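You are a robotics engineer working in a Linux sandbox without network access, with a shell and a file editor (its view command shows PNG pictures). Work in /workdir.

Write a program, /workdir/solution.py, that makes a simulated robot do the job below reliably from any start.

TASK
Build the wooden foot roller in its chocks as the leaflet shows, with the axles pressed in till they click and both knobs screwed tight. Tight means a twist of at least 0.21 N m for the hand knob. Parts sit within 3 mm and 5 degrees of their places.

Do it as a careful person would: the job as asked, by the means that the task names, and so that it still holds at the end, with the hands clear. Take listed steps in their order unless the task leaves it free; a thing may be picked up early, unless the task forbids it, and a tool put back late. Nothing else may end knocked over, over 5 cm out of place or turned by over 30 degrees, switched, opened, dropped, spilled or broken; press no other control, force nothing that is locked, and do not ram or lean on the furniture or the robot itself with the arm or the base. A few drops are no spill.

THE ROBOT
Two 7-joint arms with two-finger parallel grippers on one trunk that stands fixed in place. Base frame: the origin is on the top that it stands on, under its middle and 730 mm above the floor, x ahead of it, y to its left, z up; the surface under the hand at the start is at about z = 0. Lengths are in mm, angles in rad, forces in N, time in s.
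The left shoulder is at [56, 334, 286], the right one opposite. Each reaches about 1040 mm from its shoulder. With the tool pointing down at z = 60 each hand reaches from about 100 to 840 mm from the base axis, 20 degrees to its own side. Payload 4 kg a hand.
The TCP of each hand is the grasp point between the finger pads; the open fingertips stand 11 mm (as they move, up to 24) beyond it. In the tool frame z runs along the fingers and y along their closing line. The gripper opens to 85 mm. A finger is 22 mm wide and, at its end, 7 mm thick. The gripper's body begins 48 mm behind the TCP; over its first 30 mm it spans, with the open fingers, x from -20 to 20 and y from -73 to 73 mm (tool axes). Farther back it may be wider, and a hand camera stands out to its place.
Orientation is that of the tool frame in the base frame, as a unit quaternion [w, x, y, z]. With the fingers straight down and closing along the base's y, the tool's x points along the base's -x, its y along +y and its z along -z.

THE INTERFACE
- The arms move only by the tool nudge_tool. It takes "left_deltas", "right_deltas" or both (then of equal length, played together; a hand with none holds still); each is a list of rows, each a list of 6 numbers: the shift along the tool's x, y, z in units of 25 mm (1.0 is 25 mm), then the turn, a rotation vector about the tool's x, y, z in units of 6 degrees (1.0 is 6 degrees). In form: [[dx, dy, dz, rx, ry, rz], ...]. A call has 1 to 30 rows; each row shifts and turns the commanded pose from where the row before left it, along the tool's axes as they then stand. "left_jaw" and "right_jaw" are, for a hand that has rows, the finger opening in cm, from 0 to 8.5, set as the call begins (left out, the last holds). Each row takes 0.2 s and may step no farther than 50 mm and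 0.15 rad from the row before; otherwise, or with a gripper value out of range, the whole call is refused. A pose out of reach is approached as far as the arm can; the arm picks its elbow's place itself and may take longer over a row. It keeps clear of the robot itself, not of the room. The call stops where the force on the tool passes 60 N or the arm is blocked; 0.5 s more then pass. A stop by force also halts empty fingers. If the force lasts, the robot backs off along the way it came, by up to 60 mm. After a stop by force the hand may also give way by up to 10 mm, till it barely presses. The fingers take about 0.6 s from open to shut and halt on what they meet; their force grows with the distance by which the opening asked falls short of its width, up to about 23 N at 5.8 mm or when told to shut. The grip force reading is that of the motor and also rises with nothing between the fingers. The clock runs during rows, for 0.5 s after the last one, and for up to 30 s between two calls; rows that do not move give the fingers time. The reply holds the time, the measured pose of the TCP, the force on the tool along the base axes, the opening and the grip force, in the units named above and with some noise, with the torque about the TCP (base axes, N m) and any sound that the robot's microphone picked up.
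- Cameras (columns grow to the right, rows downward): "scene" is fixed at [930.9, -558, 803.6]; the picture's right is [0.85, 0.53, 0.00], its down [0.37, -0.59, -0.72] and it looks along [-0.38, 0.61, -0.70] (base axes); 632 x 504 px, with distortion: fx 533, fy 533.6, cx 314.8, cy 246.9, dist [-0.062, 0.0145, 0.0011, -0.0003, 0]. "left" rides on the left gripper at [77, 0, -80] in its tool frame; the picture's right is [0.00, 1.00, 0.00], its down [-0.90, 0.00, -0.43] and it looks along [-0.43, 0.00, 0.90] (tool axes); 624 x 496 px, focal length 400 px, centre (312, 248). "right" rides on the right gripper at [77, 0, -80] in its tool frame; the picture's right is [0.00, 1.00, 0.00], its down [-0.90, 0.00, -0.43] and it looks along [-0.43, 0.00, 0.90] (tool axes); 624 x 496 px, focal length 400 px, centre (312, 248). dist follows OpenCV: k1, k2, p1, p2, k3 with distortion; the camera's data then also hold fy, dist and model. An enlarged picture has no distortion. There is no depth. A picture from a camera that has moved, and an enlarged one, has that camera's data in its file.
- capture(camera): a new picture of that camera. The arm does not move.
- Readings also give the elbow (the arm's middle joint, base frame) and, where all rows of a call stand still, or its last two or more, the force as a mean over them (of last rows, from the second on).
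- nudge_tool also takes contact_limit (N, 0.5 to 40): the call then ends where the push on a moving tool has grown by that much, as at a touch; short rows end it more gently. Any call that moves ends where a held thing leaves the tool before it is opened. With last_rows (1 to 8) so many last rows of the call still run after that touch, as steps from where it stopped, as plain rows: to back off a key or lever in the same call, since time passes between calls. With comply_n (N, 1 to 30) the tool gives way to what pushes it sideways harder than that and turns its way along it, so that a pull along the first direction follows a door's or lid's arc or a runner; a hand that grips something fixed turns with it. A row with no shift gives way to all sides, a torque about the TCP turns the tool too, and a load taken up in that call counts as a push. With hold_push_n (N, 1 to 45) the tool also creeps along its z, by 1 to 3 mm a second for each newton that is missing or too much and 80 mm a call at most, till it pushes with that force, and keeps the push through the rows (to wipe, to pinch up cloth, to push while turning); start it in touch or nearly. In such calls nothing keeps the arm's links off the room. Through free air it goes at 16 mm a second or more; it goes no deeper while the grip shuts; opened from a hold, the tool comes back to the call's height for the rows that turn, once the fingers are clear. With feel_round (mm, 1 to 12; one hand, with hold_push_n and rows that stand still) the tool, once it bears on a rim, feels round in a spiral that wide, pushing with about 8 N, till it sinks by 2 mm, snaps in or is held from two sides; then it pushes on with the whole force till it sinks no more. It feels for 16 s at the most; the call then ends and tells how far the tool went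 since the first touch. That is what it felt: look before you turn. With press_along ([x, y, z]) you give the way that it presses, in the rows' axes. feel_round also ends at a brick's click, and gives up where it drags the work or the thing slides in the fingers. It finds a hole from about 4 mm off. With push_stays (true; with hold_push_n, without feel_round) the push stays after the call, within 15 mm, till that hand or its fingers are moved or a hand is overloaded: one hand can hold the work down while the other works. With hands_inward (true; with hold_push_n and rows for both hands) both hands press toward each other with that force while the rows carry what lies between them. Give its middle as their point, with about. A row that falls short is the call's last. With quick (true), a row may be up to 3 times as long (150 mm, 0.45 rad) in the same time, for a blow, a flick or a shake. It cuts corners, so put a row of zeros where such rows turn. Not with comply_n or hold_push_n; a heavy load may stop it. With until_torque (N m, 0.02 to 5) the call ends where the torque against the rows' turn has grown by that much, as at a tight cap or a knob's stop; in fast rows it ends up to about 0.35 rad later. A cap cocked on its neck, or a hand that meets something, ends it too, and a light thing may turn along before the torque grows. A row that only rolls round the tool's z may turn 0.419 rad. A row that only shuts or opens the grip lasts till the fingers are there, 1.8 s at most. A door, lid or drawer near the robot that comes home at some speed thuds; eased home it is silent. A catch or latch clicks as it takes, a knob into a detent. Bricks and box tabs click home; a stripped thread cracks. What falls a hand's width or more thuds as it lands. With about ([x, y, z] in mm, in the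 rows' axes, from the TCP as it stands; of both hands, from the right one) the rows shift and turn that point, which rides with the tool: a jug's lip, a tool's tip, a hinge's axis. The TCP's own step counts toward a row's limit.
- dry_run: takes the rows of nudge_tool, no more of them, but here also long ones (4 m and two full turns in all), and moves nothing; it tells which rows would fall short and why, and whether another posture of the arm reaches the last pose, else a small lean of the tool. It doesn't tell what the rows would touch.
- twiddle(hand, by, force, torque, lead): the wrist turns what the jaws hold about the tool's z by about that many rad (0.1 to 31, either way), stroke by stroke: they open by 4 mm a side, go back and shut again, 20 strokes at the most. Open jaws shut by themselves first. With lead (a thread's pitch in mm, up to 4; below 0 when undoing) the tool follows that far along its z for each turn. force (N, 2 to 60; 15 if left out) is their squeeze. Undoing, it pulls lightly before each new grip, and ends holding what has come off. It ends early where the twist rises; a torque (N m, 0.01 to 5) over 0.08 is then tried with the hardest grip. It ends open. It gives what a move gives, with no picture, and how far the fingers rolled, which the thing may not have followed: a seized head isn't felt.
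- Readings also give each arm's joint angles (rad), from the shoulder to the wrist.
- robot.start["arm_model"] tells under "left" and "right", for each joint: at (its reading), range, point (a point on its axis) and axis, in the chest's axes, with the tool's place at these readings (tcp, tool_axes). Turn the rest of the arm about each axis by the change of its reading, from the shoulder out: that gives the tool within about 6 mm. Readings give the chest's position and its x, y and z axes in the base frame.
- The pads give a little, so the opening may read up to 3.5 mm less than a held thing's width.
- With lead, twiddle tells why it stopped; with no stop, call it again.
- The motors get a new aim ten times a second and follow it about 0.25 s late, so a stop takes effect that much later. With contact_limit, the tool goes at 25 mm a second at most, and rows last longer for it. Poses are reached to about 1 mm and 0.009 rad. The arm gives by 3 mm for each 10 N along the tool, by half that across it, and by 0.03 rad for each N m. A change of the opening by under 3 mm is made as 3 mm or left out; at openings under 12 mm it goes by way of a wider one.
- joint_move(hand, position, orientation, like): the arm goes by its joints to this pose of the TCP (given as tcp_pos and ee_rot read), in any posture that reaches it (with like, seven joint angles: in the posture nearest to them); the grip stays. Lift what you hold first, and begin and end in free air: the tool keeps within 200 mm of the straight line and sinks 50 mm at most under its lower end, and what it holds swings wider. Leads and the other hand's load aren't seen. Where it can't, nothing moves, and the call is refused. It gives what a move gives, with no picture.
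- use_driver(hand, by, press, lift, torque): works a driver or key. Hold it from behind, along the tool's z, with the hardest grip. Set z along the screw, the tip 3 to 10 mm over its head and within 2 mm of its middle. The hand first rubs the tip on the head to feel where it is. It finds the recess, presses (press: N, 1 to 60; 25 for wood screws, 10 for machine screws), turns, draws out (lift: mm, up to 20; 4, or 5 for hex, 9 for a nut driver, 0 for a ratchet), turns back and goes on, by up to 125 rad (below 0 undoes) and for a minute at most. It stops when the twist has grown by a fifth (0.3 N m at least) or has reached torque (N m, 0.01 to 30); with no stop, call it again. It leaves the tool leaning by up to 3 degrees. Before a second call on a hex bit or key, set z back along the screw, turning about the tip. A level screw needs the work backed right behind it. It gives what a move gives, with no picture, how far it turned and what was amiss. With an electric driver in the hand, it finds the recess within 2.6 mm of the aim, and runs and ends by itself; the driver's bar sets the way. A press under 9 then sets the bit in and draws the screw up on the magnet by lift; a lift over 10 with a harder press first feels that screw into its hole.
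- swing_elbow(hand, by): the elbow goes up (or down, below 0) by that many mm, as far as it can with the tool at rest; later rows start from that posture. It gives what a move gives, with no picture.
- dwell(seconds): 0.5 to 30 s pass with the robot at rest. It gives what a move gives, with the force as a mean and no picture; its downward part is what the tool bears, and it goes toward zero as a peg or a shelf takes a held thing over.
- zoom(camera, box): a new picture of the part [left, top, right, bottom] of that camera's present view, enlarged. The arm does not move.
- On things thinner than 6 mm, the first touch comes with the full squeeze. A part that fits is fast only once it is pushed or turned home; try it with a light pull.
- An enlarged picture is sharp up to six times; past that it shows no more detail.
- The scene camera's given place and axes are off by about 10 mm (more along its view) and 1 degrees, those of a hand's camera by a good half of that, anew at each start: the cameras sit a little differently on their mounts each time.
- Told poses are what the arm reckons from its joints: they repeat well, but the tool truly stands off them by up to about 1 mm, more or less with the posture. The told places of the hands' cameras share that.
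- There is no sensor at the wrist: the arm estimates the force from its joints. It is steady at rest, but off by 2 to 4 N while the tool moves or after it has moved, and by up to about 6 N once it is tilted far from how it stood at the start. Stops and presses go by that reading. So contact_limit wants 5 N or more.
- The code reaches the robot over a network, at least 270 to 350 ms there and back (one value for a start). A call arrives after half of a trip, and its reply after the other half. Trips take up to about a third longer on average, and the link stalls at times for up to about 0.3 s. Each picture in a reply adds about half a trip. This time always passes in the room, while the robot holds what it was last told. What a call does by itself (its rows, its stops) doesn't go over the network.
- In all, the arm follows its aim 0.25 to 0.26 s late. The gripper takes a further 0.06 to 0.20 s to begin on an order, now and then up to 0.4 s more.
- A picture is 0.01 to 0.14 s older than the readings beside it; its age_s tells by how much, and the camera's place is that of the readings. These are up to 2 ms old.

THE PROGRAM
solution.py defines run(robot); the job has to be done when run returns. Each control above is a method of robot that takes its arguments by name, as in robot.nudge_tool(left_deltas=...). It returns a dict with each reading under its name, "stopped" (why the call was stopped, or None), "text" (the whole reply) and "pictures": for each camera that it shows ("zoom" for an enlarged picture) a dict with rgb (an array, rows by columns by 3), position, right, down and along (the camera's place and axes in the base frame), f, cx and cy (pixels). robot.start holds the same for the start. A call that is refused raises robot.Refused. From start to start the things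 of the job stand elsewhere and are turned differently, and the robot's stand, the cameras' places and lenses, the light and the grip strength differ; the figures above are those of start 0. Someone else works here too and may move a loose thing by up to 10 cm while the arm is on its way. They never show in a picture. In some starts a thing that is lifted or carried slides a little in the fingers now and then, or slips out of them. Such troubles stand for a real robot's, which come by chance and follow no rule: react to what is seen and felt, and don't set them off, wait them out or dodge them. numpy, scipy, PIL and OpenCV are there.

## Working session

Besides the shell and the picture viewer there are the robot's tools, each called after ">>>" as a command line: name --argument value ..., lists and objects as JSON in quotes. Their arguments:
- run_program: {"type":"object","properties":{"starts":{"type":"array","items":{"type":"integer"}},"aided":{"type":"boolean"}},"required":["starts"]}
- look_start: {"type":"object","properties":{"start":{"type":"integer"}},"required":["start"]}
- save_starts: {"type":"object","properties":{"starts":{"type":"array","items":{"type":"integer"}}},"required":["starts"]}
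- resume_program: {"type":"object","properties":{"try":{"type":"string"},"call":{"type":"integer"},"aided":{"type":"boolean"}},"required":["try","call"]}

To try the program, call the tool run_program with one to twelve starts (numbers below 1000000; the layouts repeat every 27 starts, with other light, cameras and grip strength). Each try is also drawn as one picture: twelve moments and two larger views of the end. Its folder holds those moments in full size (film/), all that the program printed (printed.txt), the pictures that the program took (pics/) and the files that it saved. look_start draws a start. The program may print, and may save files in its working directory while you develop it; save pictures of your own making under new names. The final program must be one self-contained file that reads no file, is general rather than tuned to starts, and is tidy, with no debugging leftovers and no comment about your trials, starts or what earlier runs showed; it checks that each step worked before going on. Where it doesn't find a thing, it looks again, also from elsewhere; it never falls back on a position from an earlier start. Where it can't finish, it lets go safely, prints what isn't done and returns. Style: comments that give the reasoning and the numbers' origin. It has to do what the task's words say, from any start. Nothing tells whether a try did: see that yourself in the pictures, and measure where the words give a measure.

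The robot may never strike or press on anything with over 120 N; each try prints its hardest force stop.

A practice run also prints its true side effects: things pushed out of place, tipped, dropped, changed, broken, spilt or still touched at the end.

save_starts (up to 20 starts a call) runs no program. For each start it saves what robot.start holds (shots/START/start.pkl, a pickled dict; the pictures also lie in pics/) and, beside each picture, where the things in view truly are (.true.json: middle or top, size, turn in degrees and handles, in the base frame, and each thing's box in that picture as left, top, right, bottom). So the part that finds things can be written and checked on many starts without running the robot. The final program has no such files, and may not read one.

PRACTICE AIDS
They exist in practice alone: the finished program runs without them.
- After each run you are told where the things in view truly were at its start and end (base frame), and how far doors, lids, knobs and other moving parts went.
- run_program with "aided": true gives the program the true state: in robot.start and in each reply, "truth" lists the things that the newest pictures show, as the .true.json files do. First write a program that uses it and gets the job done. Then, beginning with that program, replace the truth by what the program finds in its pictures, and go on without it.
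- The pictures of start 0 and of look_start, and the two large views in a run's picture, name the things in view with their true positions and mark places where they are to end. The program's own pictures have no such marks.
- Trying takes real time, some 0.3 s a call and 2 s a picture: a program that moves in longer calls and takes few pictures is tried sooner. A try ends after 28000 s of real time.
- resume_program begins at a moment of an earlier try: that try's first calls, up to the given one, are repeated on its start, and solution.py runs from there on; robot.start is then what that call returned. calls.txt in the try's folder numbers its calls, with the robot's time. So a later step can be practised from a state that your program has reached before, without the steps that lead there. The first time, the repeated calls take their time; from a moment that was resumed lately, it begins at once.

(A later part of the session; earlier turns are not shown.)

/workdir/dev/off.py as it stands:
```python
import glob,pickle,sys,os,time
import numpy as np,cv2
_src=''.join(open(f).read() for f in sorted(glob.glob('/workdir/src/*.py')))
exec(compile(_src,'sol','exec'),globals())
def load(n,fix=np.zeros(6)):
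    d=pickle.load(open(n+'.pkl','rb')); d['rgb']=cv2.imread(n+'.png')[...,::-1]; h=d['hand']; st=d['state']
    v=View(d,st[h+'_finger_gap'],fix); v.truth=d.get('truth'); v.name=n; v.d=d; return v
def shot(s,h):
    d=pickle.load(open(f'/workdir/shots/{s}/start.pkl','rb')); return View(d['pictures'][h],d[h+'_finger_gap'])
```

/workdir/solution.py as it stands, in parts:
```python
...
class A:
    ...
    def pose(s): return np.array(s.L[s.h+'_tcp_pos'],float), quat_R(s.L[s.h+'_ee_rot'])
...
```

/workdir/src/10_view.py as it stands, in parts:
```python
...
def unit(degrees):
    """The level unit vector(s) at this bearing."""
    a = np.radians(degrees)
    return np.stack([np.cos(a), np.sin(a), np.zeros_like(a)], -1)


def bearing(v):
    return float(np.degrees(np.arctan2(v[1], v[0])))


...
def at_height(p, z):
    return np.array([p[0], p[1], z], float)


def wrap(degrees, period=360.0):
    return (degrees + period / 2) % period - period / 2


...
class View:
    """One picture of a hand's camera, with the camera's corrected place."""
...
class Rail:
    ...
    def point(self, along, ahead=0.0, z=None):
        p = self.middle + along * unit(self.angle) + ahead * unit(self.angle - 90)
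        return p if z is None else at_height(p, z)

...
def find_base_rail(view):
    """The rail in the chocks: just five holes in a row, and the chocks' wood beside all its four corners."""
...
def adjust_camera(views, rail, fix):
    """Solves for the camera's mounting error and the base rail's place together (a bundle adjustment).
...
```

```bash
cd /workdir; cat > src/30_arm.py <<'E'


# ---------------------------------------------------------------------------
# The arms
# ---------------------------------------------------------------------------

class Trouble(Exception):
    """A step that can't be done; the message says why."""


def tool_axes(yaw, tilt=0.0):
    """The tool's axes as columns. At yaw 0 the fingers close along y and the camera is on the robot's side.

    A tilt turns the tool about the fingers' closing line, the camera's side upward.
    """
    return Rotation.from_euler("ZY", [yaw, 180 + tilt], degrees=True).as_matrix()


class Arm:
    """One arm with its hand and camera. It keeps track of the commanded pose, as rows are steps from it."""

    def __init__(self, robot, hand):
        self.robot, self.hand = robot, hand
        self.side = 1 if hand == "left" else -1
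        self.reply = robot.start
        self.fix = np.zeros(6)       # the camera's mounting error
        self.offset = np.zeros(3)    # from the TCP's reading to the TCP that goes with the camera's told place
        self.rail = None             # the base rail as this arm measures it
        self.shoulder = np.array(robot.start["chest position"]) + robot.start["arm_model"][hand]["point"][1]
        self.adopt()

    def read(self, name):
        return np.array(self.reply[f"{self.hand}_{name}"], float)

    @property
    def pos(self):
        return self.read("tcp_pos") + self.offset

    @property
    def rot(self):
        return Rotation.from_quat(np.roll(self.read("ee_rot"), -1)).as_matrix()

    @property
    def gap(self):
        return float(self.read("finger_gap"))

    def said(self, words):
        return words in self.reply["text"]

    def call(self, control, **arguments):
        self.reply = getattr(self.robot, control)(**arguments)

    def adopt(self, near_yaw=None):
        """Takes the measured pose for the commanded one, as after a stop or a control that moves by itself."""
        self.aim, self.aim_rot = self.pos, self.rot
        if near_yaw is None:   # the last joint is in the middle of its range at a yaw of about 150 to the arm's side
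            near_yaw = self.side * (150 - np.degrees(self.read("joint angles")[6]))
        self.yaw = near_yaw + wrap(bearing(self.aim_rot[:, 1]) - 90 - near_yaw)
        self.tilt = float(np.degrees(np.arctan2(self.aim_rot[2, 0], -self.aim_rot[2, 2])))

    def move(self, pos=None, yaw=None, tilt=None, jaw=None, step=40.0, rest=0, loaded=False, **options):
        """Goes in a straight line, `step` mm a row, and rests for some rows. False if it was stopped or fell short.

        A loaded arm gives way, so that its reading says nothing of the commanded pose.
        """
        pos = self.aim if pos is None else np.array(pos, float)
        yaw = self.yaw if yaw is None else yaw
        tilt = self.tilt if tilt is None else tilt
        count = max(1, int(np.ceil(max(np.linalg.norm(pos - self.aim) / step,
                                       np.hypot(yaw - self.yaw, tilt - self.tilt) / 7.5))))   # a row may turn 8.6
        rows, rot = [], self.aim_rot
        for share in np.arange(1, count + 1) / count:
            after = tool_axes(self.yaw + share * (yaw - self.yaw), self.tilt + share * (tilt - self.tilt))
            turn = Rotation.from_matrix(rot.T @ after).as_rotvec(degrees=True)
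            rows.append(np.r_[rot.T @ (pos - self.aim) / count / 25, turn / 6].tolist())
            rot = after
        rows += [[0.0] * 6] * rest
        if jaw is not None:
            options[f"{self.hand}_jaw"] = jaw / 10
        for first in range(0, len(rows), 30):
            self.call("nudge_tool", **{f"{self.hand}_deltas": rows[first:first + 30]}, **options)
            if self.reply["stopped"]:
                self.adopt((self.yaw + yaw) / 2)
                return False
        self.aim, self.aim_rot, self.yaw, self.tilt = pos, rot, yaw, tilt
        if loaded:
            return True
        # A move lands about 0.35 mm off by chance, so only a third of a small miss is put down to the command.
        miss, twist = self.pos - pos, Rotation.from_matrix(self.rot @ rot.T).as_rotvec()
        self.aim = pos + miss * (1.0 if np.linalg.norm(miss) > 1.8 else 0.3)
        self.aim_rot = Rotation.from_rotvec(twist * (1.0 if np.linalg.norm(twist) > 0.01 else 0.3)).as_matrix() @ rot
        return np.linalg.norm(miss) < 5 and np.linalg.norm(twist) < 0.05

    def rise(self, z, **options):
        return self.move(at_height(self.aim, z), **options)

    def touches(self, pos, limit=7.0):
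        """Goes to a place at 25 mm a second; True if it met something on the way. The force reading wanders by 4 N."""
        self.move(pos, step=5.0, contact_limit=limit)
        return bool(self.reply["stopped"])

    def set_jaw(self, gap):
        self.move(jaw=gap, rest=3, loaded=True)

    def look(self, point=None, size=None):
        """A picture from the hand's camera; with a point and a size (mm), an enlarged one of so much round it."""
        if point is None:
            picture = self.robot.capture(camera=self.hand)["pictures"][self.hand]
        else:
            q = (point - self.pos - self.rot @ CAMERA_POS) @ self.rot @ CAMERA_AXES - self.fix[:3]
            frame = np.array(self.robot.start["pictures"][self.hand]["rgb"].shape[1::-1])
            f = self.robot.start["pictures"][self.hand]["f"]
            half = frame / 2 * np.clip(size * f / q[2] / frame[1], 1 / 6, 1.0)
            middle = np.clip(q[:2] / q[2] * f + frame / 2, half, frame - half)
            box = [int(round(b)) for b in np.r_[middle - half, middle + half]]
            picture = self.robot.zoom(camera=self.hand, box=box)["pictures"]["zoom"]
        return View(picture, self.gap, self.fix)

    def reaches(self, pos, tilt=0.0, yaw=0.0, spare=0.0):
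        """Whether the wrist, 310 mm behind the TCP, lies within the 735 mm of upper arm and forearm."""
        span = np.linalg.norm(pos - 310 * tool_axes(yaw, tilt)[:, 2] - self.shoulder)
        return 290 + spare < span < 728 - spare
E
cat > build.sh <<'E'
#!/bin/bash
# build.sh [extra dev files...]  -> solution.py
cd /workdir; cat src/*.py "$@" > solution.py; python3 -m py_compile solution.py && wc -l solution.py
E
chmod +x build.sh
cat > dev/log.py <<'E'


# ---- development only: logging wrapper ----
import pickle
from PIL import Image
_LOG=open('log.txt','w')
def log(*a): print(*a,file=_LOG,flush=True)
_call=Arm.call
def _c(self,control,**k):
    _call(self,control,**k); L=self.reply; h=self.hand
    import inspect
    fr=[f.function for f in inspect.stack(0)[1:7] if f.function not in('move','call','run','_c','<module>')][:3]
    extra=[l[:170] for l in L['text'].split('\n') if l and not l.startswith(('left_','right_','chest','time')) and 'allow' not in l]
    o={a:b for a,b in k.items() if not a.endswith('deltas') and a not in('hand','like','orientation','position')}
    log(f"{L['time']:.1f} {h[0]} {'<'.join(fr)} {control if control!='nudge_tool' else ''} {o or ''} -> {self.pos.round(1).tolist()} y{bearing(self.rot[:,1])-90:.1f} F{L[h+'_ft_force']} gap {L[h+'_finger_gap']} {extra or ''}")
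Arm.call=_c
_N=[0]
class _Rob:
    def __init__(s,r): s._r=r; s.start=r.start; s.Refused=r.Refused; s.truth=r.start.get('truth'); s.pic=None
    def __getattr__(s,n):
        f=getattr(s._r,n)
        def g(**k):
            r=f(**k)
            if r.get('truth') is not None: s.truth=r['truth']
            if r.get('pictures'): s.pic=list(r['pictures'].values())[0]
            return r
        return g
_look=Arm.look
def _l(self,*a,**k):
    v=_look(self,*a,**k); p=self.robot.pic; _N[0]+=1; name=f'v{_N[0]:03d}'
    import inspect
    tag=inspect.stack(0)[1].function
    Image.fromarray(p['rgb']).save(name+'.png')
    d={k:x for k,x in p.items() if k!='rgb'}
    d.update(state={k:x for k,x in self.reply.items() if k not in('pictures','text','arm_model')},truth=self.robot.truth,hand=self.hand,fix=self.fix.copy(),tag=tag,
             rail=None if self.rail is None else (self.rail.middle,self.rail.angle))
    pickle.dump(d,open(name+'.pkl','wb')); log('   PIC',name,tag,'off',(v.tool_pos-self.pos).round(2)); v.name=name; v.truth=self.robot.truth
    return v
Arm.look=_l
def scene(robot,P,name,w=60):
    sc=robot.start['pictures'].get('scene') or robot.capture(camera='scene')['pictures']['scene']
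    q=np.array(P)-sc['position']; d=q@sc['along']
    u,v=q@sc['right']/d*sc['f']+sc['cx'],q@sc['down']/d*sc['f']+sc['cy']
    r=robot.zoom(camera='scene',box=[int(b) for b in(max(u-w,0),max(v-w*.8,0),min(u+w,630),min(v+w*.8,500))])
    Image.fromarray(r['pictures']['zoom']['rgb']).save(name+'.png'); return r.get('truth')
E
python3 - <<'E'
import sys; sys.path.insert(0,'/workdir/dev')
from off import *
def down(yaw, tilt=0.0):
    return Rotation.from_euler('z',yaw,degrees=True).as_matrix()@np.diag([-1.,1,-1])@Rotation.from_euler('y',tilt,degrees=True).as_matrix()
print(np.abs(down(30,20)-tool_axes(30,20)).max())
for s in range(0,40,1):
    d=pickle.load(open(f'/workdir/shots/{s}/start.pkl','rb'))
    if s<14 or abs(d['left_joint angles'][0])>2 or abs(d['right_joint angles'][0])>2: print(s,*[(np.round(d[h+'_tcp_pos']).astype(int).tolist(),np.round(d[h+'_joint angles'],1).tolist()) for h in('left','right')])
print(d['pictures']['left'].keys(), d['pictures']['left']['rgb'].shape,d['pictures']['left']['f'])
print({(pickle.load(open(f'/workdir/shots/{s}/start.pkl','rb'))['pictures']['left']['f']) for s in range(40)})
print(json.load(open('/workdir/shots/0/pics/000_left.true.json')) if (json:=__import__('json')) else 0)
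E
```

```text
1.1102230246251565e-16
0 ([390, 244, 361], [-0.8, 0.4, -1.5, 1.6, 0.4, 1.5, 2.4]) ([452, -84, 302], [0.3, 0.4, -0.4, 1.4, 0.2, 1.4, 2.4])
1 ([439, 137, 271], [0.0, 0.4, -0.6, 1.6, 0.2, 1.3, 2.4]) ([503, -364, 270], [0.6, 0.5, 1.1, 1.6, -0.5, 1.4, -2.6])
2 ([444, 312, 352], [-0.7, 0.3, -1.0, 1.5, 0.2, 1.5, 2.8]) ([437, -144, 340], [-0.0, 0.3, -0.7, 1.4, 0.2, 1.5, 2.5])
3 ([436, 143, 357], [0.1, 0.3, -0.6, 1.4, 0.2, 1.5, 2.5]) ([473, -267, 335], [-0.6, 0.5, -1.2, 1.4, 0.5, 1.5, 2.5])
4 ([392, 242, 328], [2.3, -0.7, 1.3, 1.7, 0.6, 1.6, 2.1]) ([499, -335, 244], [-0.8, 0.9, -1.6, 1.6, 0.9, 1.6, 2.3])
5 ([423, 179, 333], [-0.0, 0.2, -0.5, 1.5, 0.1, 1.4, 2.6]) ([500, -212, 280], [-0.3, 0.5, -0.9, 1.5, 0.4, 1.4, 2.5])
6 ([430, 162, 343], [0.0, 0.3, -0.5, 1.5, 0.1, 1.4, 2.6]) ([469, -275, 355], [-0.6, 0.5, -1.3, 1.4, 0.5, 1.6, 2.5])
7 ([435, 149, 259], [-0.0, 0.4, -0.7, 1.6, 0.2, 1.2, 2.5]) ([457, -351, 285], [-0.9, 0.6, -1.3, 1.6, 0.6, 1.4, 2.6])
8 ([458, 44, 364], [0.5, 0.4, -0.2, 1.1, 0.1, 1.6, 2.5]) ([533, -456, 263], [0.3, 0.6, 0.9, 1.4, -0.4, 1.4, -2.5])
9 ([472, 270, 265], [-0.2, 0.3, -0.5, 1.6, 0.2, 1.2, 2.8]) ([442, -129, 321], [0.0, 0.4, -0.7, 1.4, 0.2, 1.4, 2.4])
10 ([437, 141, 322], [0.0, 0.3, -0.6, 1.5, 0.2, 1.4, 2.5]) ([450, -306, 296], [-0.8, 0.6, -1.5, 1.6, 0.6, 1.5, 2.4])
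11 ([417, 194, 361], [-0.0, 0.2, -0.5, 1.5, 0.1, 1.5, 2.7]) ([366, -85, 353], [0.4, 0.2, -0.3, 1.5, 0.1, 1.5, 2.4])
12 ([441, 129, 283], [0.0, 0.4, -0.7, 1.5, 0.2, 1.3, 2.4]) ([429, -166, 292], [-0.1, 0.3, -0.7, 1.6, 0.2, 1.3, 2.5])
13 ([423, 181, 303], [-0.1, 0.3, -0.7, 1.6, 0.2, 1.3, 2.6]) ([428, -168, 346], [-0.1, 0.3, -0.7, 1.5, 0.2, 1.5, 2.5])
20 ([390, 244, 319], [2.2, -0.6, 1.4, 1.8, 0.6, 1.5, 2.2]) ([435, -151, 288], [-0.1, 0.4, -0.8, 1.6, 0.3, 1.3, 2.4])
dict_keys(['position', 'right', 'down', 'along', 'f', 'cx', 'cy', 'age_s', 'rgb']) (496, 624, 3) 399.6
{399.6}
{'time_s': 0.0, 'things': [{'name': 'ribbed roller', 'centre': [728.0, 7.0, 15.0], 'size': [32.0, 30.0, 46.0], 'yaw': 90.0, 'tilt': 90, 'foot_top_z': [0.0, 30.0]}, {'name': 'studded roller', 'centre': [518.0, 242.0, 35.0], 'size': [32.0, 30.0, 46.0], 'yaw': 92.0, 'tilt': 0, 'foot_top_z': [12.0, 58.0], 'box': [295, 240, 324, 280]}, {'name': 'waisted roller', 'centre': [577.0, 250.0, 35.0], 'size': [32.0, 30.0, 46.0], 'yaw': -141.0, 'tilt': 0, 'foot_top_z': [12.0, 58.0], 'box': [302, 282, 330, 324]}, {'name': 'studded roller', 'centre': [381.0, -176.0, 35.0], 'size': [32.0, 30.0, 46.0], 'yaw': 10.0, 'tilt': 0, 'foot_top_z': [12.0, 58.0]}, {'name': 'ribbed roller', 'centre': [526.0, 414.0, 35.0], 'size': [32.0, 30.0, 46.0], 'yaw': -9.0, 'tilt': 0, 'foot_top_z': [12.0, 58.0], 'box': [438, 246, 478, 288]}, {'name': 'studded roller', 'centre': [597.0, -18.0, 35.0], 'size': [32.0, 30.0, 46.0], 'yaw': -131.0, 'tilt': 0, 'foot_top_z': [12.0, 58.0], 'box': [79, 296, 120, 335]}, {'name': 'ribbed roller', 'centre': [601.0, -298.0, 35.0], 'size': [32.0, 30.0, 46.0], 'yaw': -178.0, 'tilt': 0, 'foot_top_z': [12.0, 58.0]}, {'name': 'waisted roller', 'centre': [340.0, -270.0, 15.0], 'size': [32.0, 30.0, 46.0], 'yaw': 90.0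, 'tilt': 90, 'foot_top_z': [-5.0, 35.0]}, {'name': 'ribbed roller', 'centre': [628.0, 245.0, 35.0], 'size': [32.0, 30.0, 46.0], 'yaw': 90.0, 'tilt': 0, 'foot_top_z': [12.0, 58.0], 'box': [299, 319, 325, 358]}, {'name': 'studded roller', 'centre': [610.0, 372.0, 35.0], 'size': [32.0, 30.0, 46.0], 'yaw': 137.0, 'tilt': 0, 'foot_top_z': [12.0, 58.0], 'box': [397, 306, 429, 346]}, {'name': 'spacer', 'centre': [633.0, -95.0, 59.0], 'size': [20.0, 20.0, 94.0], 'yaw': 90.0, 'tilt': 0, 'foot_top_z': [12.0, 106.0], 'box': [0, 322, 64, 384]}, {'name': 'spacer', 'centre': [633.0, 145.0, 59.0], 'size': [20.0, 20.0, 94.0], 'yaw': 90.0, 'tilt': 0, 'foot_top_z': [12.0, 106.0], 'box': [213, 323, 244, 385]}, {'name': 'side rail with holes', 'centre': [423.0, 25.0, 20.0], 'size': [284.0, 46.0, 16.0], 'yaw': 90.0, 'tilt': 0, 'foot_top_z': [12.0, 28.0], 'box': [0, 151, 243, 198]}, {'name': 'axle', 'centre': [438.0, -365.0, 76.0], 'size': [8.0, 8.0, 120.0], 'yaw': 90.0, 'tilt': 0, 'foot_top_z': [16.0, 136.0]}, {'name': 'axle', 'centre': [438.0, -320.0, 76.0], 'size': [8.0, 8.0, 120.0], 'yaw': 90.0, 'tilt': 0, 'foot_top_z': [16.0, 136.0]}, {'name': 'axle', 'centre': [438.0, -275.0, 76.0], 'size': [8.0, 8.0, 120.0], 'yaw': 90.0, 'tilt': 0, 'foot_top_z': [16.0, 136.0]}]}
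```

```bash
cd /workdir; cat > dev/e6.py <<'E'

def park(a,joint=False):
    p=np.array([380,a.side*540,340.])
    if joint:
        a.rise(max(a.aim[2],400))
        q=np.roll(Rotation.from_matrix(tool_axes(a.side*90)).as_quat(),1)
        a.call('joint_move',hand=a.hand,position=at_height(p,400).tolist(),orientation=q.tolist(),like=[-0.9,0.3,-0.4,1.5,0.1,1.4,1.9]); a.adopt(a.side*90)
        log('   J',a.read('joint angles'),a.read('elbow'))
    else:
        a.rise(max(a.aim[2],260)); a.move(p,a.side*90,0)
def calib(a):
    s=a.side
    a.move([440,0,330],s*20,jaw=85); v=a.look(); rail=find_base_rail(v)
    if rail is None:
        a.move([440,-60,360],s*5); v=a.look(); rail=find_base_rail(v)
    vs=[v]; offs=[v.tool_pos-a.pos]
    for al,ah,z,yaw in[(0,-20,215,25),(-20,0,230,70),(40,0,240,110),(0,10,215,160),(40,70,270,180)]:
        a.move(rail.point(s*al,ah,z),s*yaw,rest=1); vs.append(a.look()); offs.append(vs[-1].tool_pos-a.pos)
    for _ in range(2): a.fix,rail,n,e=adjust_camera(vs,rail,a.fix)
    a.rail=rail; d=np.mean(offs,0); a.offset+=d; a.aim=a.aim+d
    log('CAL',a.fix[:3].round(1),np.degrees(a.fix[3:]).round(2),rail.middle.round(2),round(rail.angle,2),n,round(e,2),'off',d.round(2))
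    for al in(0,150,300,450):
        a.move(rail.point(s*al,0,300),s*90,rest=1); a.look()
def tr(robot,name,near):
    c=[t for t in robot.truth if name in t['name']]
    return min(c,key=lambda t:np.linalg.norm(np.array(t['centre'][:2])-near[:2])) if c else None
def show(robot,name,near):
    t=tr(robot,name,near); log('   TRUE',t and (t['name'],t['centre'],t['tilt'],t['yaw']))
def run(robot):
    robot=_Rob(robot)
    L,R=Arm(robot,'left'),Arm(robot,'right'); T=robot.start['truth']
    for a in(L,R): park(a,True)
    calib(L); park(L); calib(R)
    cur=[R]
    def use(a):
        if cur[0] is not a: park(cur[0]); cur[0]=a
    a=R; rail=a.rail
    for i,pl in enumerate(AXLE_PLACES[::-1]):
        c=rail.point(-300+90-45*i,-95)
        a.move(at_height(c,200),-70,jaw=30); a.look()
        a.move(at_height(c,150)); a.touches(at_height(c,91))
        if i<2: a.look()
        a.set_jaw(0); a.rise(120,step=8); a.rise(245)
        a.move(rail.point(pl,0,245)); a.move(rail.point(pl,0,112),rest=1); a.look()
        a.touches(rail.point(pl,0,84),8)
        for k in range(12):
            if a.said('heard') or a.read('ft_force')[2]>45: break
            a.rise(a.aim[2]-4,loaded=True)
        a.rise(a.pos[2]+1,loaded=True); a.set_jaw(30); a.rise(200)
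        if i in(0,4): a.look()
    scene(robot,rail.point(0,0,80),'s_axles')
    order=['ribbed','studded','waisted','studded','ribbed','studded','ribbed','waisted','ribbed','studded']
    left=[t for t in T if 'roller' in t['name']]
    for k,kind in enumerate(order):
        pl=AXLE_PLACES[k%5]
        c=[t for t in left if kind in t['name']]
        t=min(c,key=lambda t:(t['centre'][1]>rail.middle[1]+130)!=(cur[0] is L)); left.remove(t)
        a=L if t['centre'][1]>rail.middle[1]+130 else R; use(a); c=np.array(t['centre'])
        oth=[np.array(o['centre'][:2])-c[:2] for o in left+[o for o in T if o['name']=='spacer']]+[rail.point(s)[:2]-c[:2] for s in(-122,122)]
        clear=lambda y:min(np.linalg.norm(o-s*r*unit(y+90)[:2]) for o in oth for s in(-1,1) for r in(30,55))
        yaw=max(a.side*np.arange(30,211,15),key=clear)
        a.rise(230); a.move(at_height(c,230),yaw,jaw=48); a.move(at_height(c,150),rest=1); a.look(); 
        t2=tr(robot,kind,c); c=np.array(t2['centre']); a.move(at_height(c,150))
        a.move(at_height(c,100)); a.touches(at_height(c,61)); a.set_jaw(0); a.rise(230)
        a.move(a.rail.point(pl,0,230),a.side*90); a.move(a.rail.point(pl,0,195),rest=1); a.look(); show(robot,kind,a.pos)
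        a.touches(a.rail.point(pl,0,92 if k<5 else 122))
        a.look(); show(robot,kind,a.pos)
        a.set_jaw(48); a.rise(200); 
        if k in(0,4,5,9): a.look()
    scene(robot,rail.point(0,0,80),'s_rollers')
    for a in sorted((L,R),key=lambda a:a is not cur[0]):
        use(a); c=np.array([t['centre'] for t in T if t['name']=='spacer' and (t['centre'][1]-rail.middle[1])*a.side>0][0])
        a.rise(230); a.move(at_height(c,230),a.side*90,jaw=40); a.move(at_height(c,190),rest=1); a.look()
        c=np.array(tr(robot,'spacer',c)['centre']); a.move(at_height(c,190))
        a.touches(at_height(c,105)); a.look(); a.set_jaw(0); a.rise(270)
        p=a.rail.point(a.side*122); a.move(at_height(p,270)); a.move(at_height(p,252),rest=1); a.look(); a.look(at_height(p,152),60); show(robot,'spacer',a.pos)
        if a.touches(at_height(p,200)):
            a.call('nudge_tool',**{a.hand+'_deltas':[[0]*6]*3},hold_push_n=8,feel_round=3); a.adopt(a.yaw)
        a.touches(at_height(a.aim,119)); a.look(); show(robot,'spacer',a.pos)
        a.set_jaw(40); a.rise(230); a.look()
    scene(robot,rail.point(0,0,80),'s_spacers')
    a=cur[0]; c=np.array([t for t in T if 'rail' in t['name']][0]['centre'])
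    a.move(at_height(c,230),a.side*90,jaw=66); a.look(); t=tr(robot,'rail',c); c=np.array(t['centre'])
    a.move(at_height(c,120),a.side*90+wrap(t['yaw']-90,180)); a.look()
    a.touches(at_height(c,36)); a.set_jaw(0); a.rise(60,step=8); a.rise(210); a.look(); show(robot,'rail',c)
    a.move(a.rail.point(0,0,210),a.side*90+a.rail.angle-90); a.rise(182,rest=1); a.look(); show(robot,'rail',c)
    log('MARK before rail')
    hit=a.touches(a.rail.point(0,0,144)); a.look(); show(robot,'rail',c)
    scene(robot,rail.point(0,0,130),'s_rail')
E
./build.sh dev/log.py dev/e6.py
```

```text
590 solution.py
```

>>> run_program --starts '[28,29,40]' --aided true

```text
start 28: the program ran to its end; ended at 622 s after 350 calls; force stops 0; side effects: fr rail is still touched; picture: runs/009_start28/film.png
truly, at the start (base frame, mm): ribbed roller middle [605.0, -395.0, 35.0], turned 50.0 degrees; studded roller middle [611.0, 267.0, 35.0], turned -129.0 degrees; waisted roller middle [577.0, 140.0, 35.0], turned 105.0 degrees; studded roller middle [635.0, -239.0, 35.0], turned -33.0 degrees; ribbed roller middle [554.0, 231.0, 35.0], turned -162.0 degrees; studded roller middle [628.0, -135.0, 35.0], turned 103.0 degrees; ribbed roller middle [500.0, -276.0, 35.0], turned 58.0 degrees; waisted roller middle [511.0, -345.0, 35.0], turned 157.0 degrees; ribbed roller middle [628.0, 145.0, 35.0], turned 90.0 degrees; studded roller middle [469.0, 215.0, 35.0], turned 180.0 degrees; spacer middle [633.0, -195.0, 59.0], turned 90.0 degrees; spacer middle [633.0, 45.0, 59.0], turned 90.0 degrees; side rail with holes middle [423.0, -75.0, 20.0], turned 90.0 degrees; axle middle [438.0, -465.0, 76.0], turned 90.0 degrees; axle middle [438.0, -420.0, 76.0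], turned 90.0 degrees; axle middle [438.0, -375.0, 76.0], turned 90.0 degrees
truly, at the end (base frame, mm): ribbed roller middle [533.0, -156.0, 51.0], turned -16.0 degrees; waisted roller middle [533.0, -76.0, 97.0], turned 16.0 degrees; studded roller middle [533.0, -116.0, 51.0], turned -30.0 degrees; ribbed roller middle [533.0, -116.0, 97.0], turned 138.0 degrees; studded roller middle [629.0, -136.0, 35.0], turned 65.0 degrees; ribbed roller middle [533.0, 4.0, 51.0], turned 89.0 degrees; waisted roller middle [533.0, -75.0, 51.0], turned 144.0 degrees; ribbed roller middle [533.0, -35.0, 51.0], turned 90.0 degrees; studded roller middle [533.0, 4.0, 97.0], turned 163.0 degrees; spacer middle [533.0, -197.0, 75.0], turned 90.0 degrees; spacer middle [533.0, 47.0, 75.0], turned 91.0 degrees; side rail with holes middle [533.0, -75.0, 130.0], turned 90.0 degrees; axle middle [533.0, -115.0, 76.0], turned 87.0 degrees; axle middle [533.0, -75.0, 76.0], turned 88.0 degrees; axle middle [533.0, -35.0, 76.0], turned 89.0 degrees; axle middle [533.0, 5.0, 76.0], turned 87.0 degrees

start 29: the program ran to its end; ended at 602 s after 357 calls; force stops 0; side effects: fr rail is still touched; picture: runs/009_start29/film.png
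truly, at the start (base frame, mm): ribbed roller middle [631.0, 44.0, 35.0], turned -170.0 degrees; studded roller middle [579.0, 248.0, 35.0], turned -64.0 degrees; waisted roller middle [608.0, 372.0, 35.0], turned -143.0 degrees; studded roller middle [545.0, -177.0, 35.0], turned 137.0 degrees; ribbed roller middle [449.0, 406.0, 35.0], turned -177.0 degrees; studded roller middle [677.0, -290.0, 35.0], turned -97.0 degrees; ribbed roller middle [620.0, -305.0, 35.0], turned -152.0 degrees; waisted roller middle [558.0, -239.0, 35.0], turned 117.0 degrees; ribbed roller middle [633.0, 234.0, 35.0], turned 123.0 degrees; studded roller middle [539.0, 357.0, 35.0], turned 72.0 degrees; spacer middle [633.0, -95.0, 59.0], turned 90.0 degrees; spacer middle [633.0, 145.0, 59.0], turned 90.0 degrees; side rail with holes middle [423.0, 25.0, 20.0], turned 90.0 degrees; axle middle [438.0, -365.0, 76.0], turned 90.0 degrees; axle middle [438.0, -320.0, 76.0], turned 90.0 degrees; axle middle [438.0, -275.0, 76.0], turned 90.0 degrees
truly, at the end (base frame, mm): ribbed roller middle [533.0, -56.0, 51.0], turned -163.0 degrees; studded roller middle [533.0, -55.0, 97.0], turned -134.0 degrees; waisted roller middle [533.0, 25.0, 97.0], turned 112.0 degrees; studded roller middle [533.0, -15.0, 51.0], turned 127.0 degrees; ribbed roller middle [533.0, -15.0, 97.0], turned 125.0 degrees; studded roller middle [534.0, 65.0, 51.0], turned -18.0 degrees; ribbed roller middle [533.0, 105.0, 51.0], turned -157.0 degrees; waisted roller middle [533.0, 25.0, 51.0], turned 72.0 degrees; ribbed roller middle [533.0, 64.0, 97.0], turned 125.0 degrees; studded roller middle [533.0, 105.0, 97.0], turned 72.0 degrees; spacer middle [533.0, -98.0, 75.0], turned 90.0 degrees; spacer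 middle [533.0, 147.0, 75.0], turned 90.0 degrees; side rail with holes middle [533.0, 26.0, 130.0], turned 90.0 degrees; axle middle [533.0, -55.0, 76.0], turned 90.0 degrees; axle middle [533.0, -15.0, 76.0], turned 90.0 degrees; axle middle [533.0, 25.0, 76.0], turned 88.0 degrees

start 40: the program ran to its end; ended at 622 s after 355 calls; force stops 0; side effects: fr rail is still touched; picture: runs/009_start40/film.png
truly, at the start (base frame, mm): ribbed roller middle [631.0, -311.0, 35.0], turned 53.0 degrees; studded roller middle [498.0, 413.0, 35.0], turned 157.0 degrees; waisted roller middle [604.0, 309.0, 35.0], turned 40.0 degrees; studded roller middle [555.0, -300.0, 35.0], turned 23.0 degrees; ribbed roller middle [546.0, 264.0, 35.0], turned -134.0 degrees; studded roller middle [505.0, -186.0, 35.0], turned 93.0 degrees; ribbed roller middle [592.0, -119.0, 35.0], turned 10.0 degrees; waisted roller middle [682.0, -95.0, 35.0], turned -68.0 degrees; ribbed roller middle [609.0, 240.0, 35.0], turned -170.0 degrees; studded roller middle [553.0, 315.0, 35.0], turned 90.0 degrees; spacer middle [633.0, -95.0, 59.0], turned 90.0 degrees; spacer middle [633.0, 145.0, 59.0], turned 90.0 degrees; side rail with holes middle [423.0, 25.0, 20.0], turned 90.0 degrees; axle middle [438.0, -365.0, 76.0], turned 90.0 degrees; axle middle [438.0, -320.0, 76.0], turned 90.0 degrees; axle middle [438.0, -275.0, 76.0], turned 90.0 degrees
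truly, at the end (base frame, mm): ribbed roller middle [534.0, -55.0, 51.0], turned 165.0 degrees; studded roller middle [533.0, -56.0, 97.0], turned 127.0 degrees; waisted roller middle [533.0, 24.0, 97.0], turned -5.0 degrees; studded roller middle [534.0, -15.0, 51.0], turned -10.0 degrees; ribbed roller middle [533.0, -16.0, 97.0], turned 106.0 degrees; studded roller middle [534.0, 65.0, 51.0], turned 129.0 degrees; ribbed roller middle [533.0, 105.0, 51.0], turned 94.0 degrees; waisted roller middle [534.0, 25.0, 51.0], turned 12.0 degrees; ribbed roller middle [533.0, 65.0, 97.0], turned 175.0 degrees; studded roller middle [534.0, 105.0, 97.0], turned 90.0 degrees; spacer middle [534.0, -97.0, 75.0], turned 90.0 degrees; spacer middle [534.0, 146.0, 75.0], turned 90.0 degrees; side rail with holes middle [534.0, 24.0, 130.0], turned 90.0 degrees; axle middle [533.0, -15.0, 77.0], turned 77.0 degrees; axle middle [533.0, 25.0, 76.0], turned 90.0 degrees; axle middle [533.0, 65.0, 76.0], turned 89.0 degrees
```

```bash
cd /workdir
cd runs; grep -h "CAL\|   J\|MARK" 009_start*/log.txt; sed -n '/CAL/,$p' 009_start28/log.txt | grep -v PIC | awk 'NR>24 && NR<48' | cut -c1-250; echo; grep -h "heard\|stopped\|reach" 009_start28/log.txt | cut -c1-300
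```

```text
   J [-0.813  0.176 -0.281  1.372  0.044  1.599  2.105] [105.  386.  700.1]
   J [-0.885  0.185 -0.379  1.37   0.068  1.599  2.084] [ 103.1 -392.2  699.9]
CAL [-3.5 -5.1 -2.4] [-0.12  0.41 -0.32] [532.64 -76.47  28.  ] 90.14 6 0.12 off [-0.75 -0.85 -0.2 ]
CAL [-5.9  3.6 -7.1] [-0.18  0.14  0.72] [532.62 -75.75  28.  ] 89.83 6 0.15 off [-0.17 -0.28 -0.05]
MARK before rail
   J [-0.883  0.187 -0.375  1.368  0.065  1.602  2.086] [103.1 392.  699.8]
   J [-0.866  0.182 -0.354  1.372  0.065  1.599  2.086] [ 104.  -390.2  700. ]
CAL [-0.6  3.8 -2.7] [-0.36  0.37  0.02] [532.16  25.23  28.  ] 89.96 6 0.09 off [-0.81  0.3   0.09]
CAL [-1.9  0.9 -5.5] [0.13 0.15 0.12] [533.1   25.08  28.  ] 89.85 6 0.09 off [-0.21  0.09 -0.07]
MARK before rail
   J [-0.871  0.185 -0.363  1.365  0.066  1.604  2.086] [104.2 390.9 699.7]
   J [-0.869  0.18  -0.353  1.374  0.059  1.593  2.096] [ 102.9 -390.   700. ]
CAL [ 4.  -3.2  1.1] [-0.61  0.76  0.12] [534.1   24.22  28.  ] 89.85 6 0.13 off [ 0.77 -0.96 -0.11]
CAL [ -0.   -2.2 -13.8] [-0.02 -0.07  0.34] [533.17  25.    28.  ] 90.15 6 0.15 off [-0.14 -0.23 -0.17]
MARK before rail
95.0 r _run_code<_run_module_as_main   -> [532.6, 4.6, 243.3] y-69.9 F[-0.2, 0.0, -1.2] gap 8.0 
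96.8 r _run_code<_run_module_as_main   -> [532.1, 4.8, 111.6] y-69.8 F[0.7, -0.7, -0.5] gap 8.0 
99.8 r touches<_run_code<_run_module_as_main  {'contact_limit': 8} -> [532.7, 4.6, 90.9] y-69.8 F[-1.2, -0.9, -1.6] gap 8.0 ['heard: snap', "stopped in row 6 (right hand): the force on the tool changed by as much as was asked; the commanded pose now 
100.9 r rise<_run_code<_run_module_as_main   -> [532.7, 4.5, 92.2] y-69.9 F[-0.9, -1.0, -3.5] gap 8.0 
102.7 r set_jaw<_run_code<_run_module_as_main  {'right_jaw': 3.0} -> [532.8, 4.6, 93.0] y-69.9 F[-1.0, -0.8, -1.4] gap 29.6 
104.2 r rise<_run_code<_run_module_as_main   -> [532.5, 4.1, 201.4] y-69.9 F[-0.1, -1.0, -1.7] gap 29.6 
107.6 r _run_code<_run_module_as_main  {'right_jaw': 3.0} -> [435.1, -330.6, 200.5] y-70.1 F[1.4, 1.4, -0.7] gap 29.6 
109.7 r _run_code<_run_module_as_main   -> [437.0, -330.6, 149.8] y-70.0 F[-1.1, 0.2, 0.0] gap 29.6 
113.0 r touches<_run_code<_run_module_as_main  {'contact_limit': 7.0} -> [437.4, -330.5, 90.8] y-70.0 F[0.6, 0.9, -0.1] gap 29.6 
115.8 r set_jaw<_run_code<_run_module_as_main  {'right_jaw': 0.0} -> [437.4, -330.5, 90.9] y-70.0 F[0.6, 0.9, -0.1] gap 8.0 
117.5 r rise<_run_code<_run_module_as_main   -> [436.7, -330.5, 120.4] y-70.0 F[0.5, -0.4, -1.6] gap 8.0 
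119.3 r rise<_run_code<_run_module_as_main   -> [436.7, -329.8, 245.3] y-70.1 F[2.0, -0.6, -1.9] gap 8.0 
121.8 r _run_code<_run_module_as_main   -> [534.1, -35.7, 244.2] y-70.0 F[0.5, -1.6, -0.4] gap 8.0 
123.6 r _run_code<_run_module_as_main   -> [533.4, -35.2, 111.3] y-70.0 F[0.9, -0.7, -0.1] gap 8.0 
126.5 r touches<_run_code<_run_module_as_main  {'contact_limit': 8} -> [533.5, -35.7, 91.8] y-70.0 F[-0.4, -1.0, 1.6] gap 8.0 ["stopped in row 6 (right hand): the force on the tool changed by as much as was asked; the commanded pose now lies on the r
127.6 r rise<_run_code<_run_module_as_main   -> [533.6, -35.5, 91.7] y-70.0 F[-1.9, -2.1, 7.6] gap 8.0 
128.6 r rise<_run_code<_run_module_as_main   -> [533.1, -35.1, 90.5] y-70.0 F[-4.0, -3.7, 13.0] gap 8.0 ['heard: snap']
129.9 r rise<_run_code<_run_module_as_main   -> [533.0, -35.2, 90.5] y-70.0 F[0.6, -1.1, -1.1] gap 8.0 
131.8 r set_jaw<_run_code<_run_module_as_main  {'right_jaw': 3.0} -> [533.1, -35.2, 91.6] y-70.0 F[0.6, -2.0, 0.1] gap 30.4 
134.0 r rise<_run_code<_run_module_as_main   -> [534.2, -35.6, 199.3] y-70.0 F[-0.2, 0.2, -0.2] gap 30.4 
137.4 r _run_code<_run_module_as_main  {'right_jaw': 3.0} -> [436.8, -374.9, 199.3] y-70.0 F[0.0, -0.1, -0.7] gap 30.4 
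140.1 r _run_code<_run_module_as_main   -> [436.2, -375.4, 149.3] y-70.0 F[0.9, -1.5, 0.0] gap 30.4 
143.4 r touches<_run_code<_run_module_as_main  {'contact_limit': 7.0} -> [437.0, -375.3, 90.6] y-70.0 F[1.7, 0.4, 0.1] gap 30.4 

99.8 r touches<_run_code<_run_module_as_main  {'contact_limit': 8} -> [532.7, 4.6, 90.9] y-69.8 F[-1.2, -0.9, -1.6] gap 8.0 ['heard: snap', "stopped in row 6 (right hand): the force on the tool changed by as much as was asked; the commanded pose now lies on the row's line, as far along as the tool g
126.5 r touches<_run_code<_run_module_as_main  {'contact_limit': 8} -> [533.5, -35.7, 91.8] y-70.0 F[-0.4, -1.0, 1.6] gap 8.0 ["stopped in row 6 (right hand): the force on the tool changed by as much as was asked; the commanded pose now lies on the row's line, as far along as the tool got"]
128.6 r rise<_run_code<_run_module_as_main   -> [533.1, -35.1, 90.5] y-70.0 F[-4.0, -3.7, 13.0] gap 8.0 ['heard: snap']
156.2 r touches<_run_code<_run_module_as_main  {'contact_limit': 8} -> [532.3, -75.8, 91.1] y-70.0 F[0.9, -1.0, -1.2] gap 8.0 ['heard: snap', "stopped in row 6 (right hand): the force on the tool changed by as much as was asked; the commanded pose now lies on the row's line, as far along as the tool
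183.0 r touches<_run_code<_run_module_as_main  {'contact_limit': 8} -> [532.5, -116.2, 92.8] y-69.9 F[0.6, -1.9, 0.4] gap 8.0 ["stopped in row 6 (right hand): the force on the tool changed by as much as was asked; the commanded pose now lies on the row's line, as far along as the tool got"]
185.1 r rise<_run_code<_run_module_as_main   -> [532.7, -115.9, 91.7] y-69.9 F[-3.2, -4.6, 14.2] gap 8.0 ['heard: snap']
214.2 r touches<_run_code<_run_module_as_main  {'contact_limit': 8} -> [532.4, -155.4, 91.4] y-69.9 F[0.5, 0.1, 1.5] gap 8.0 ["stopped in row 6 (right hand): the force on the tool changed by as much as was asked; the commanded pose now lies on the row's line, as far along as the tool got"]
216.3 r rise<_run_code<_run_module_as_main   -> [532.5, -155.6, 90.1] y-69.9 F[-3.0, -1.7, 13.9] gap 8.0 ['heard: snap']
329.4 r rise<_run_code<_run_module_as_main   -> [627.5, -135.1, 230.3] y-89.8 F[0.1, -0.8, 0.1] gap 0.0 ['heard: thud', 'stopped in row 5 (right hand): the held thing left the tool; the commanded pose is now the measured one']
335.9 r touches<_run_code<_run_module_as_main  {'contact_limit': 7.0} -> [532.9, -35.4, 159.1] y-89.9 F[0.6, -1.0, 0.5] gap 0.0 ["stopped in row 10 (right hand): the force on the tool changed by as much as was asked; the commanded pose now lies on the row's line, as far along as the tool got"]
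350.6 r touches<_run_code<_run_module_as_main  {'contact_limit': 7.0} -> [500.3, -276.0, 69.2] y-105.0 F[2.7, 0.1, 0.7] gap 48.0 ["stopped in row 8 (right hand): the force on the tool changed by as much as was asked; the commanded pose now lies on the row's line, as far along as the tool got"]
590.4 r touches<_run_code<_run_module_as_main  {'contact_limit': 7.0} -> [532.9, -197.9, 120.6] y-89.7 F[1.0, -0.7, 1.5] gap 20.0 ["stopped in row 17 (right hand): the force on the tool changed by as much as was asked; the commanded pose now lies on the row's line, as far along as the tool got"]
620.1 r touches<_run_code<_run_module_as_main  {'contact_limit': 7.0} -> [533.1, -74.8, 146.9] y-90.2 F[1.0, -1.6, 1.3] gap 46.0 ["stopped in row 8 (right hand): the force on the tool changed by as much as was asked; the commanded pose now lies on the row's line, as far along as the tool got"]
```

View /workdir/runs/009_start28/film.png

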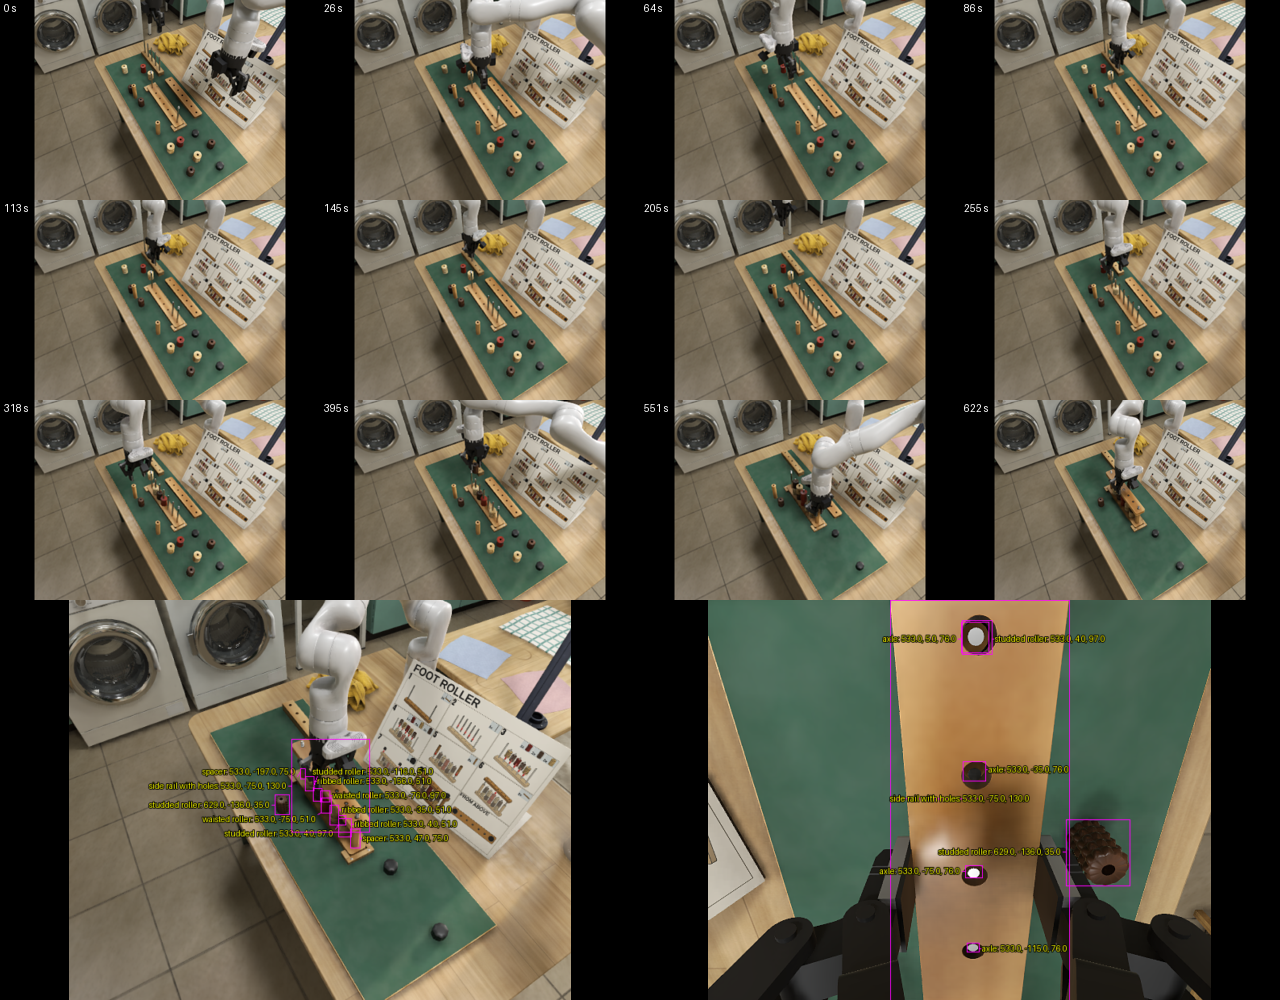

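```bash
cd /workdir/runs; sed -i 's/_run_code<_run_module_as_main//; s/; the commanded pose.*//; s/(right hand): the force on the tool changed by as much as was asked//;s/(left hand): the force on the tool changed by as much as was asked//' 009_start*/log.txt; for s in 29 40; do echo == $s; grep -h "heard\|stopped\|reach\|feel" 009_start$s/log.txt | cut -c1-200; done; grep -n -B3 -A8 "^33[0-9]\.\|^329" 009_start28/log.txt | head -0; grep -h "TRUE.*\(spacer\|rail\)" -B2 009_start40/log.txt | cut -c1-150; tail -8 009_start29/calls.txt; tail -4 009_start40/calls.txt
```

```text
== 29
97.6 r touches<  {'contact_limit': 8} -> [533.7, 105.6, 101.2] y-69.9 F[-0.8, 0.9, -0.5] gap 8.1 ["stopped in row 5 
102.7 r rise<   -> [533.5, 106.1, 90.8] y-69.8 F[-3.5, -1.9, 14.1] gap 8.1 ['heard: snap']
129.9 r touches<  {'contact_limit': 8} -> [533.4, 65.6, 93.1] y-70.2 F[1.0, 1.1, 2.2] gap 8.1 ["stopped in row 6 
132.9 r rise<   -> [533.5, 66.2, 90.5] y-70.2 F[-1.1, -2.7, 15.9] gap 8.1 ['heard: snap']
158.3 r touches<  {'contact_limit': 8} -> [533.3, 24.7, 90.1] y-70.0 F[1.2, 4.9, -2.8] gap 8.1 ['heard: snap', "stopped in row 6 
185.2 r touches<  {'contact_limit': 8} -> [533.2, -14.8, 90.9] y-70.0 F[1.4, 1.0, -1.4] gap 8.1 ['heard: snap', "stopped in row 6 
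211.3 r touches<  {'contact_limit': 8} -> [532.9, -54.4, 102.1] y-69.9 F[1.1, 0.1, -0.1] gap 8.1 ["stopped in row 5 
216.2 r rise<   -> [533.2, -54.6, 89.4] y-69.9 F[-2.7, -1.6, 12.2] gap 8.1 ['heard: snap']
259.9 r touches<  {'contact_limit': 7.0} -> [545.4, -176.1, 68.3] y-74.7 F[0.4, 1.2, 2.5] gap 48.4 ["stopped in row 8 
397.8 l touches<  {'contact_limit': 7.0} -> [532.5, -55.6, 146.2] y-269.8 F[-1.6, -2.3, -1.2] gap 31.6 ["stopped in row 12 
427.0 l touches<  {'contact_limit': 7.0} -> [531.8, -15.4, 123.5] y-269.9 F[-2.3, 1.6, 1.9] gap 30.8 ["stopped in row 15 
576.1 r touches<  {'contact_limit': 7.0} -> [532.6, -96.4, 121.7] y-90.0 F[2.6, -0.6, 1.2] gap 19.9 ["stopped in row 17 
== 40
97.5 r touches<  {'contact_limit': 8} -> [533.0, 104.7, 91.1] y-69.6 F[-1.0, 0.4, -0.3] gap 8.0 ['heard: snap', "stopped in row 6 
125.6 r touches<  {'contact_limit': 8} -> [532.8, 65.4, 92.7] y-69.8 F[-0.5, -0.4, 1.7] gap 8.0 ["stopped in row 6 
128.8 r rise<   -> [533.1, 65.5, 91.2] y-69.8 F[-4.3, -4.0, 17.2] gap 8.0 ['heard: snap']
155.6 r touches<  {'contact_limit': 8} -> [532.6, 25.0, 91.3] y-70.2 F[-0.8, -0.3, 0.2] gap 8.0 ['heard: snap', "stopped in row 6 
183.8 r touches<  {'contact_limit': 8} -> [532.8, -14.3, 102.9] y-70.0 F[-0.7, 0.3, 1.8] gap 8.0 ["stopped in row 5 
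221.9 r touches<  {'contact_limit': 8} -> [533.7, -55.7, 91.2] y-70.0 F[-1.0, -1.0, -0.1] gap 8.0 ['heard: snap', "stopped in row 6 
494.5 l touches<  {'contact_limit': 7.0} -> [534.4, 64.3, 123.1] y89.8 F[0.3, -0.9, 0.5] gap 31.9 ["stopped in row 15 
555.1 l touches<  {'contact_limit': 7.0} -> [534.6, 146.5, 122.3] y-269.8 F[0.9, 0.2, 1.2] gap 19.9 ["stopped in row 17 
621.0 r touches<  {'contact_limit': 7.0} -> [533.7, 25.8, 148.2] y-89.7 F[-0.6, 0.4, 0.3] gap 46.0 ["stopped in row 8 
   PIC v071 run off [ 0.15 -0.08 -0.04]
   PIC v072 run off [ 0.14 -0.08 -0.14]
   TRUE ('spacer', [533.0, 146.0, 205.0], 0, 90.0)
--
555.1 l touches<  {'contact_limit': 7.0} -> [534.6, 146.5, 122.3] y-269.8 F[0.9, 0.2, 1.2] gap 19.9 ["stopped in row 17 
   PIC v073 run off [ 0.16  0.21 -0.03]
   TRUE ('spacer', [534.0, 146.0, 75.0], 0, 90.0)
--
   PIC v077 run off [ 0.51  0.13 -0.32]
   PIC v078 run off [ 0.39  0.13 -0.42]
   TRUE ('spacer', [534.0, -97.0, 205.0], 0, 90.0)
--
593.3 r touches<  {'contact_limit': 7.0} -> [533.8, -97.2, 121.4] y-90.2 F[-1.5, -0.8, 4.8] gap 19.9 
   PIC v079 run off [-0.1   0.22 -0.11]
   TRUE ('spacer', [534.0, -97.0, 75.0], 0, 90.0)
--
614.0 r rise<   -> [423.2, 25.4, 211.0] y-90.2 F[0.6, -0.5, -1.7] gap 46.0 
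   PIC v083 run off [-0.08  0.04  0.16]
   TRUE ('side rail with holes', [423.0, 24.0, 193.0], 0, 90.0)
--
617.5 r rise<   -> [533.8, 25.3, 181.8] y-89.6 F[0.4, 0.0, -1.9] gap 46.0 
   PIC v084 run off [ 0.05  0.04 -0.14]
   TRUE ('side rail with holes', [534.0, 24.0, 163.0], 0, 90.0)
--
621.0 r touches<  {'contact_limit': 7.0} -> [533.7, 25.8, 148.2] y-89.7 F[-0.6, 0.4, 0.3] gap 46.0 ["stopped in row 8 
   PIC v085 run off [-0.04  0.13 -0.12]
   TRUE ('side rail with holes', [534.0, 24.0, 130.0], 0, 90.0)
350 594.5 s nudge_tool
351 594.8 s capture
352 596.7 s nudge_tool
353 597.9 s nudge_tool
354 598.2 s capture
355 600.9 s nudge_tool
356 601.2 s capture
357 601.8 s zoom
352 617.8 s capture
353 621.0 s nudge_tool
354 621.4 s capture
355 622.1 s zoom
```

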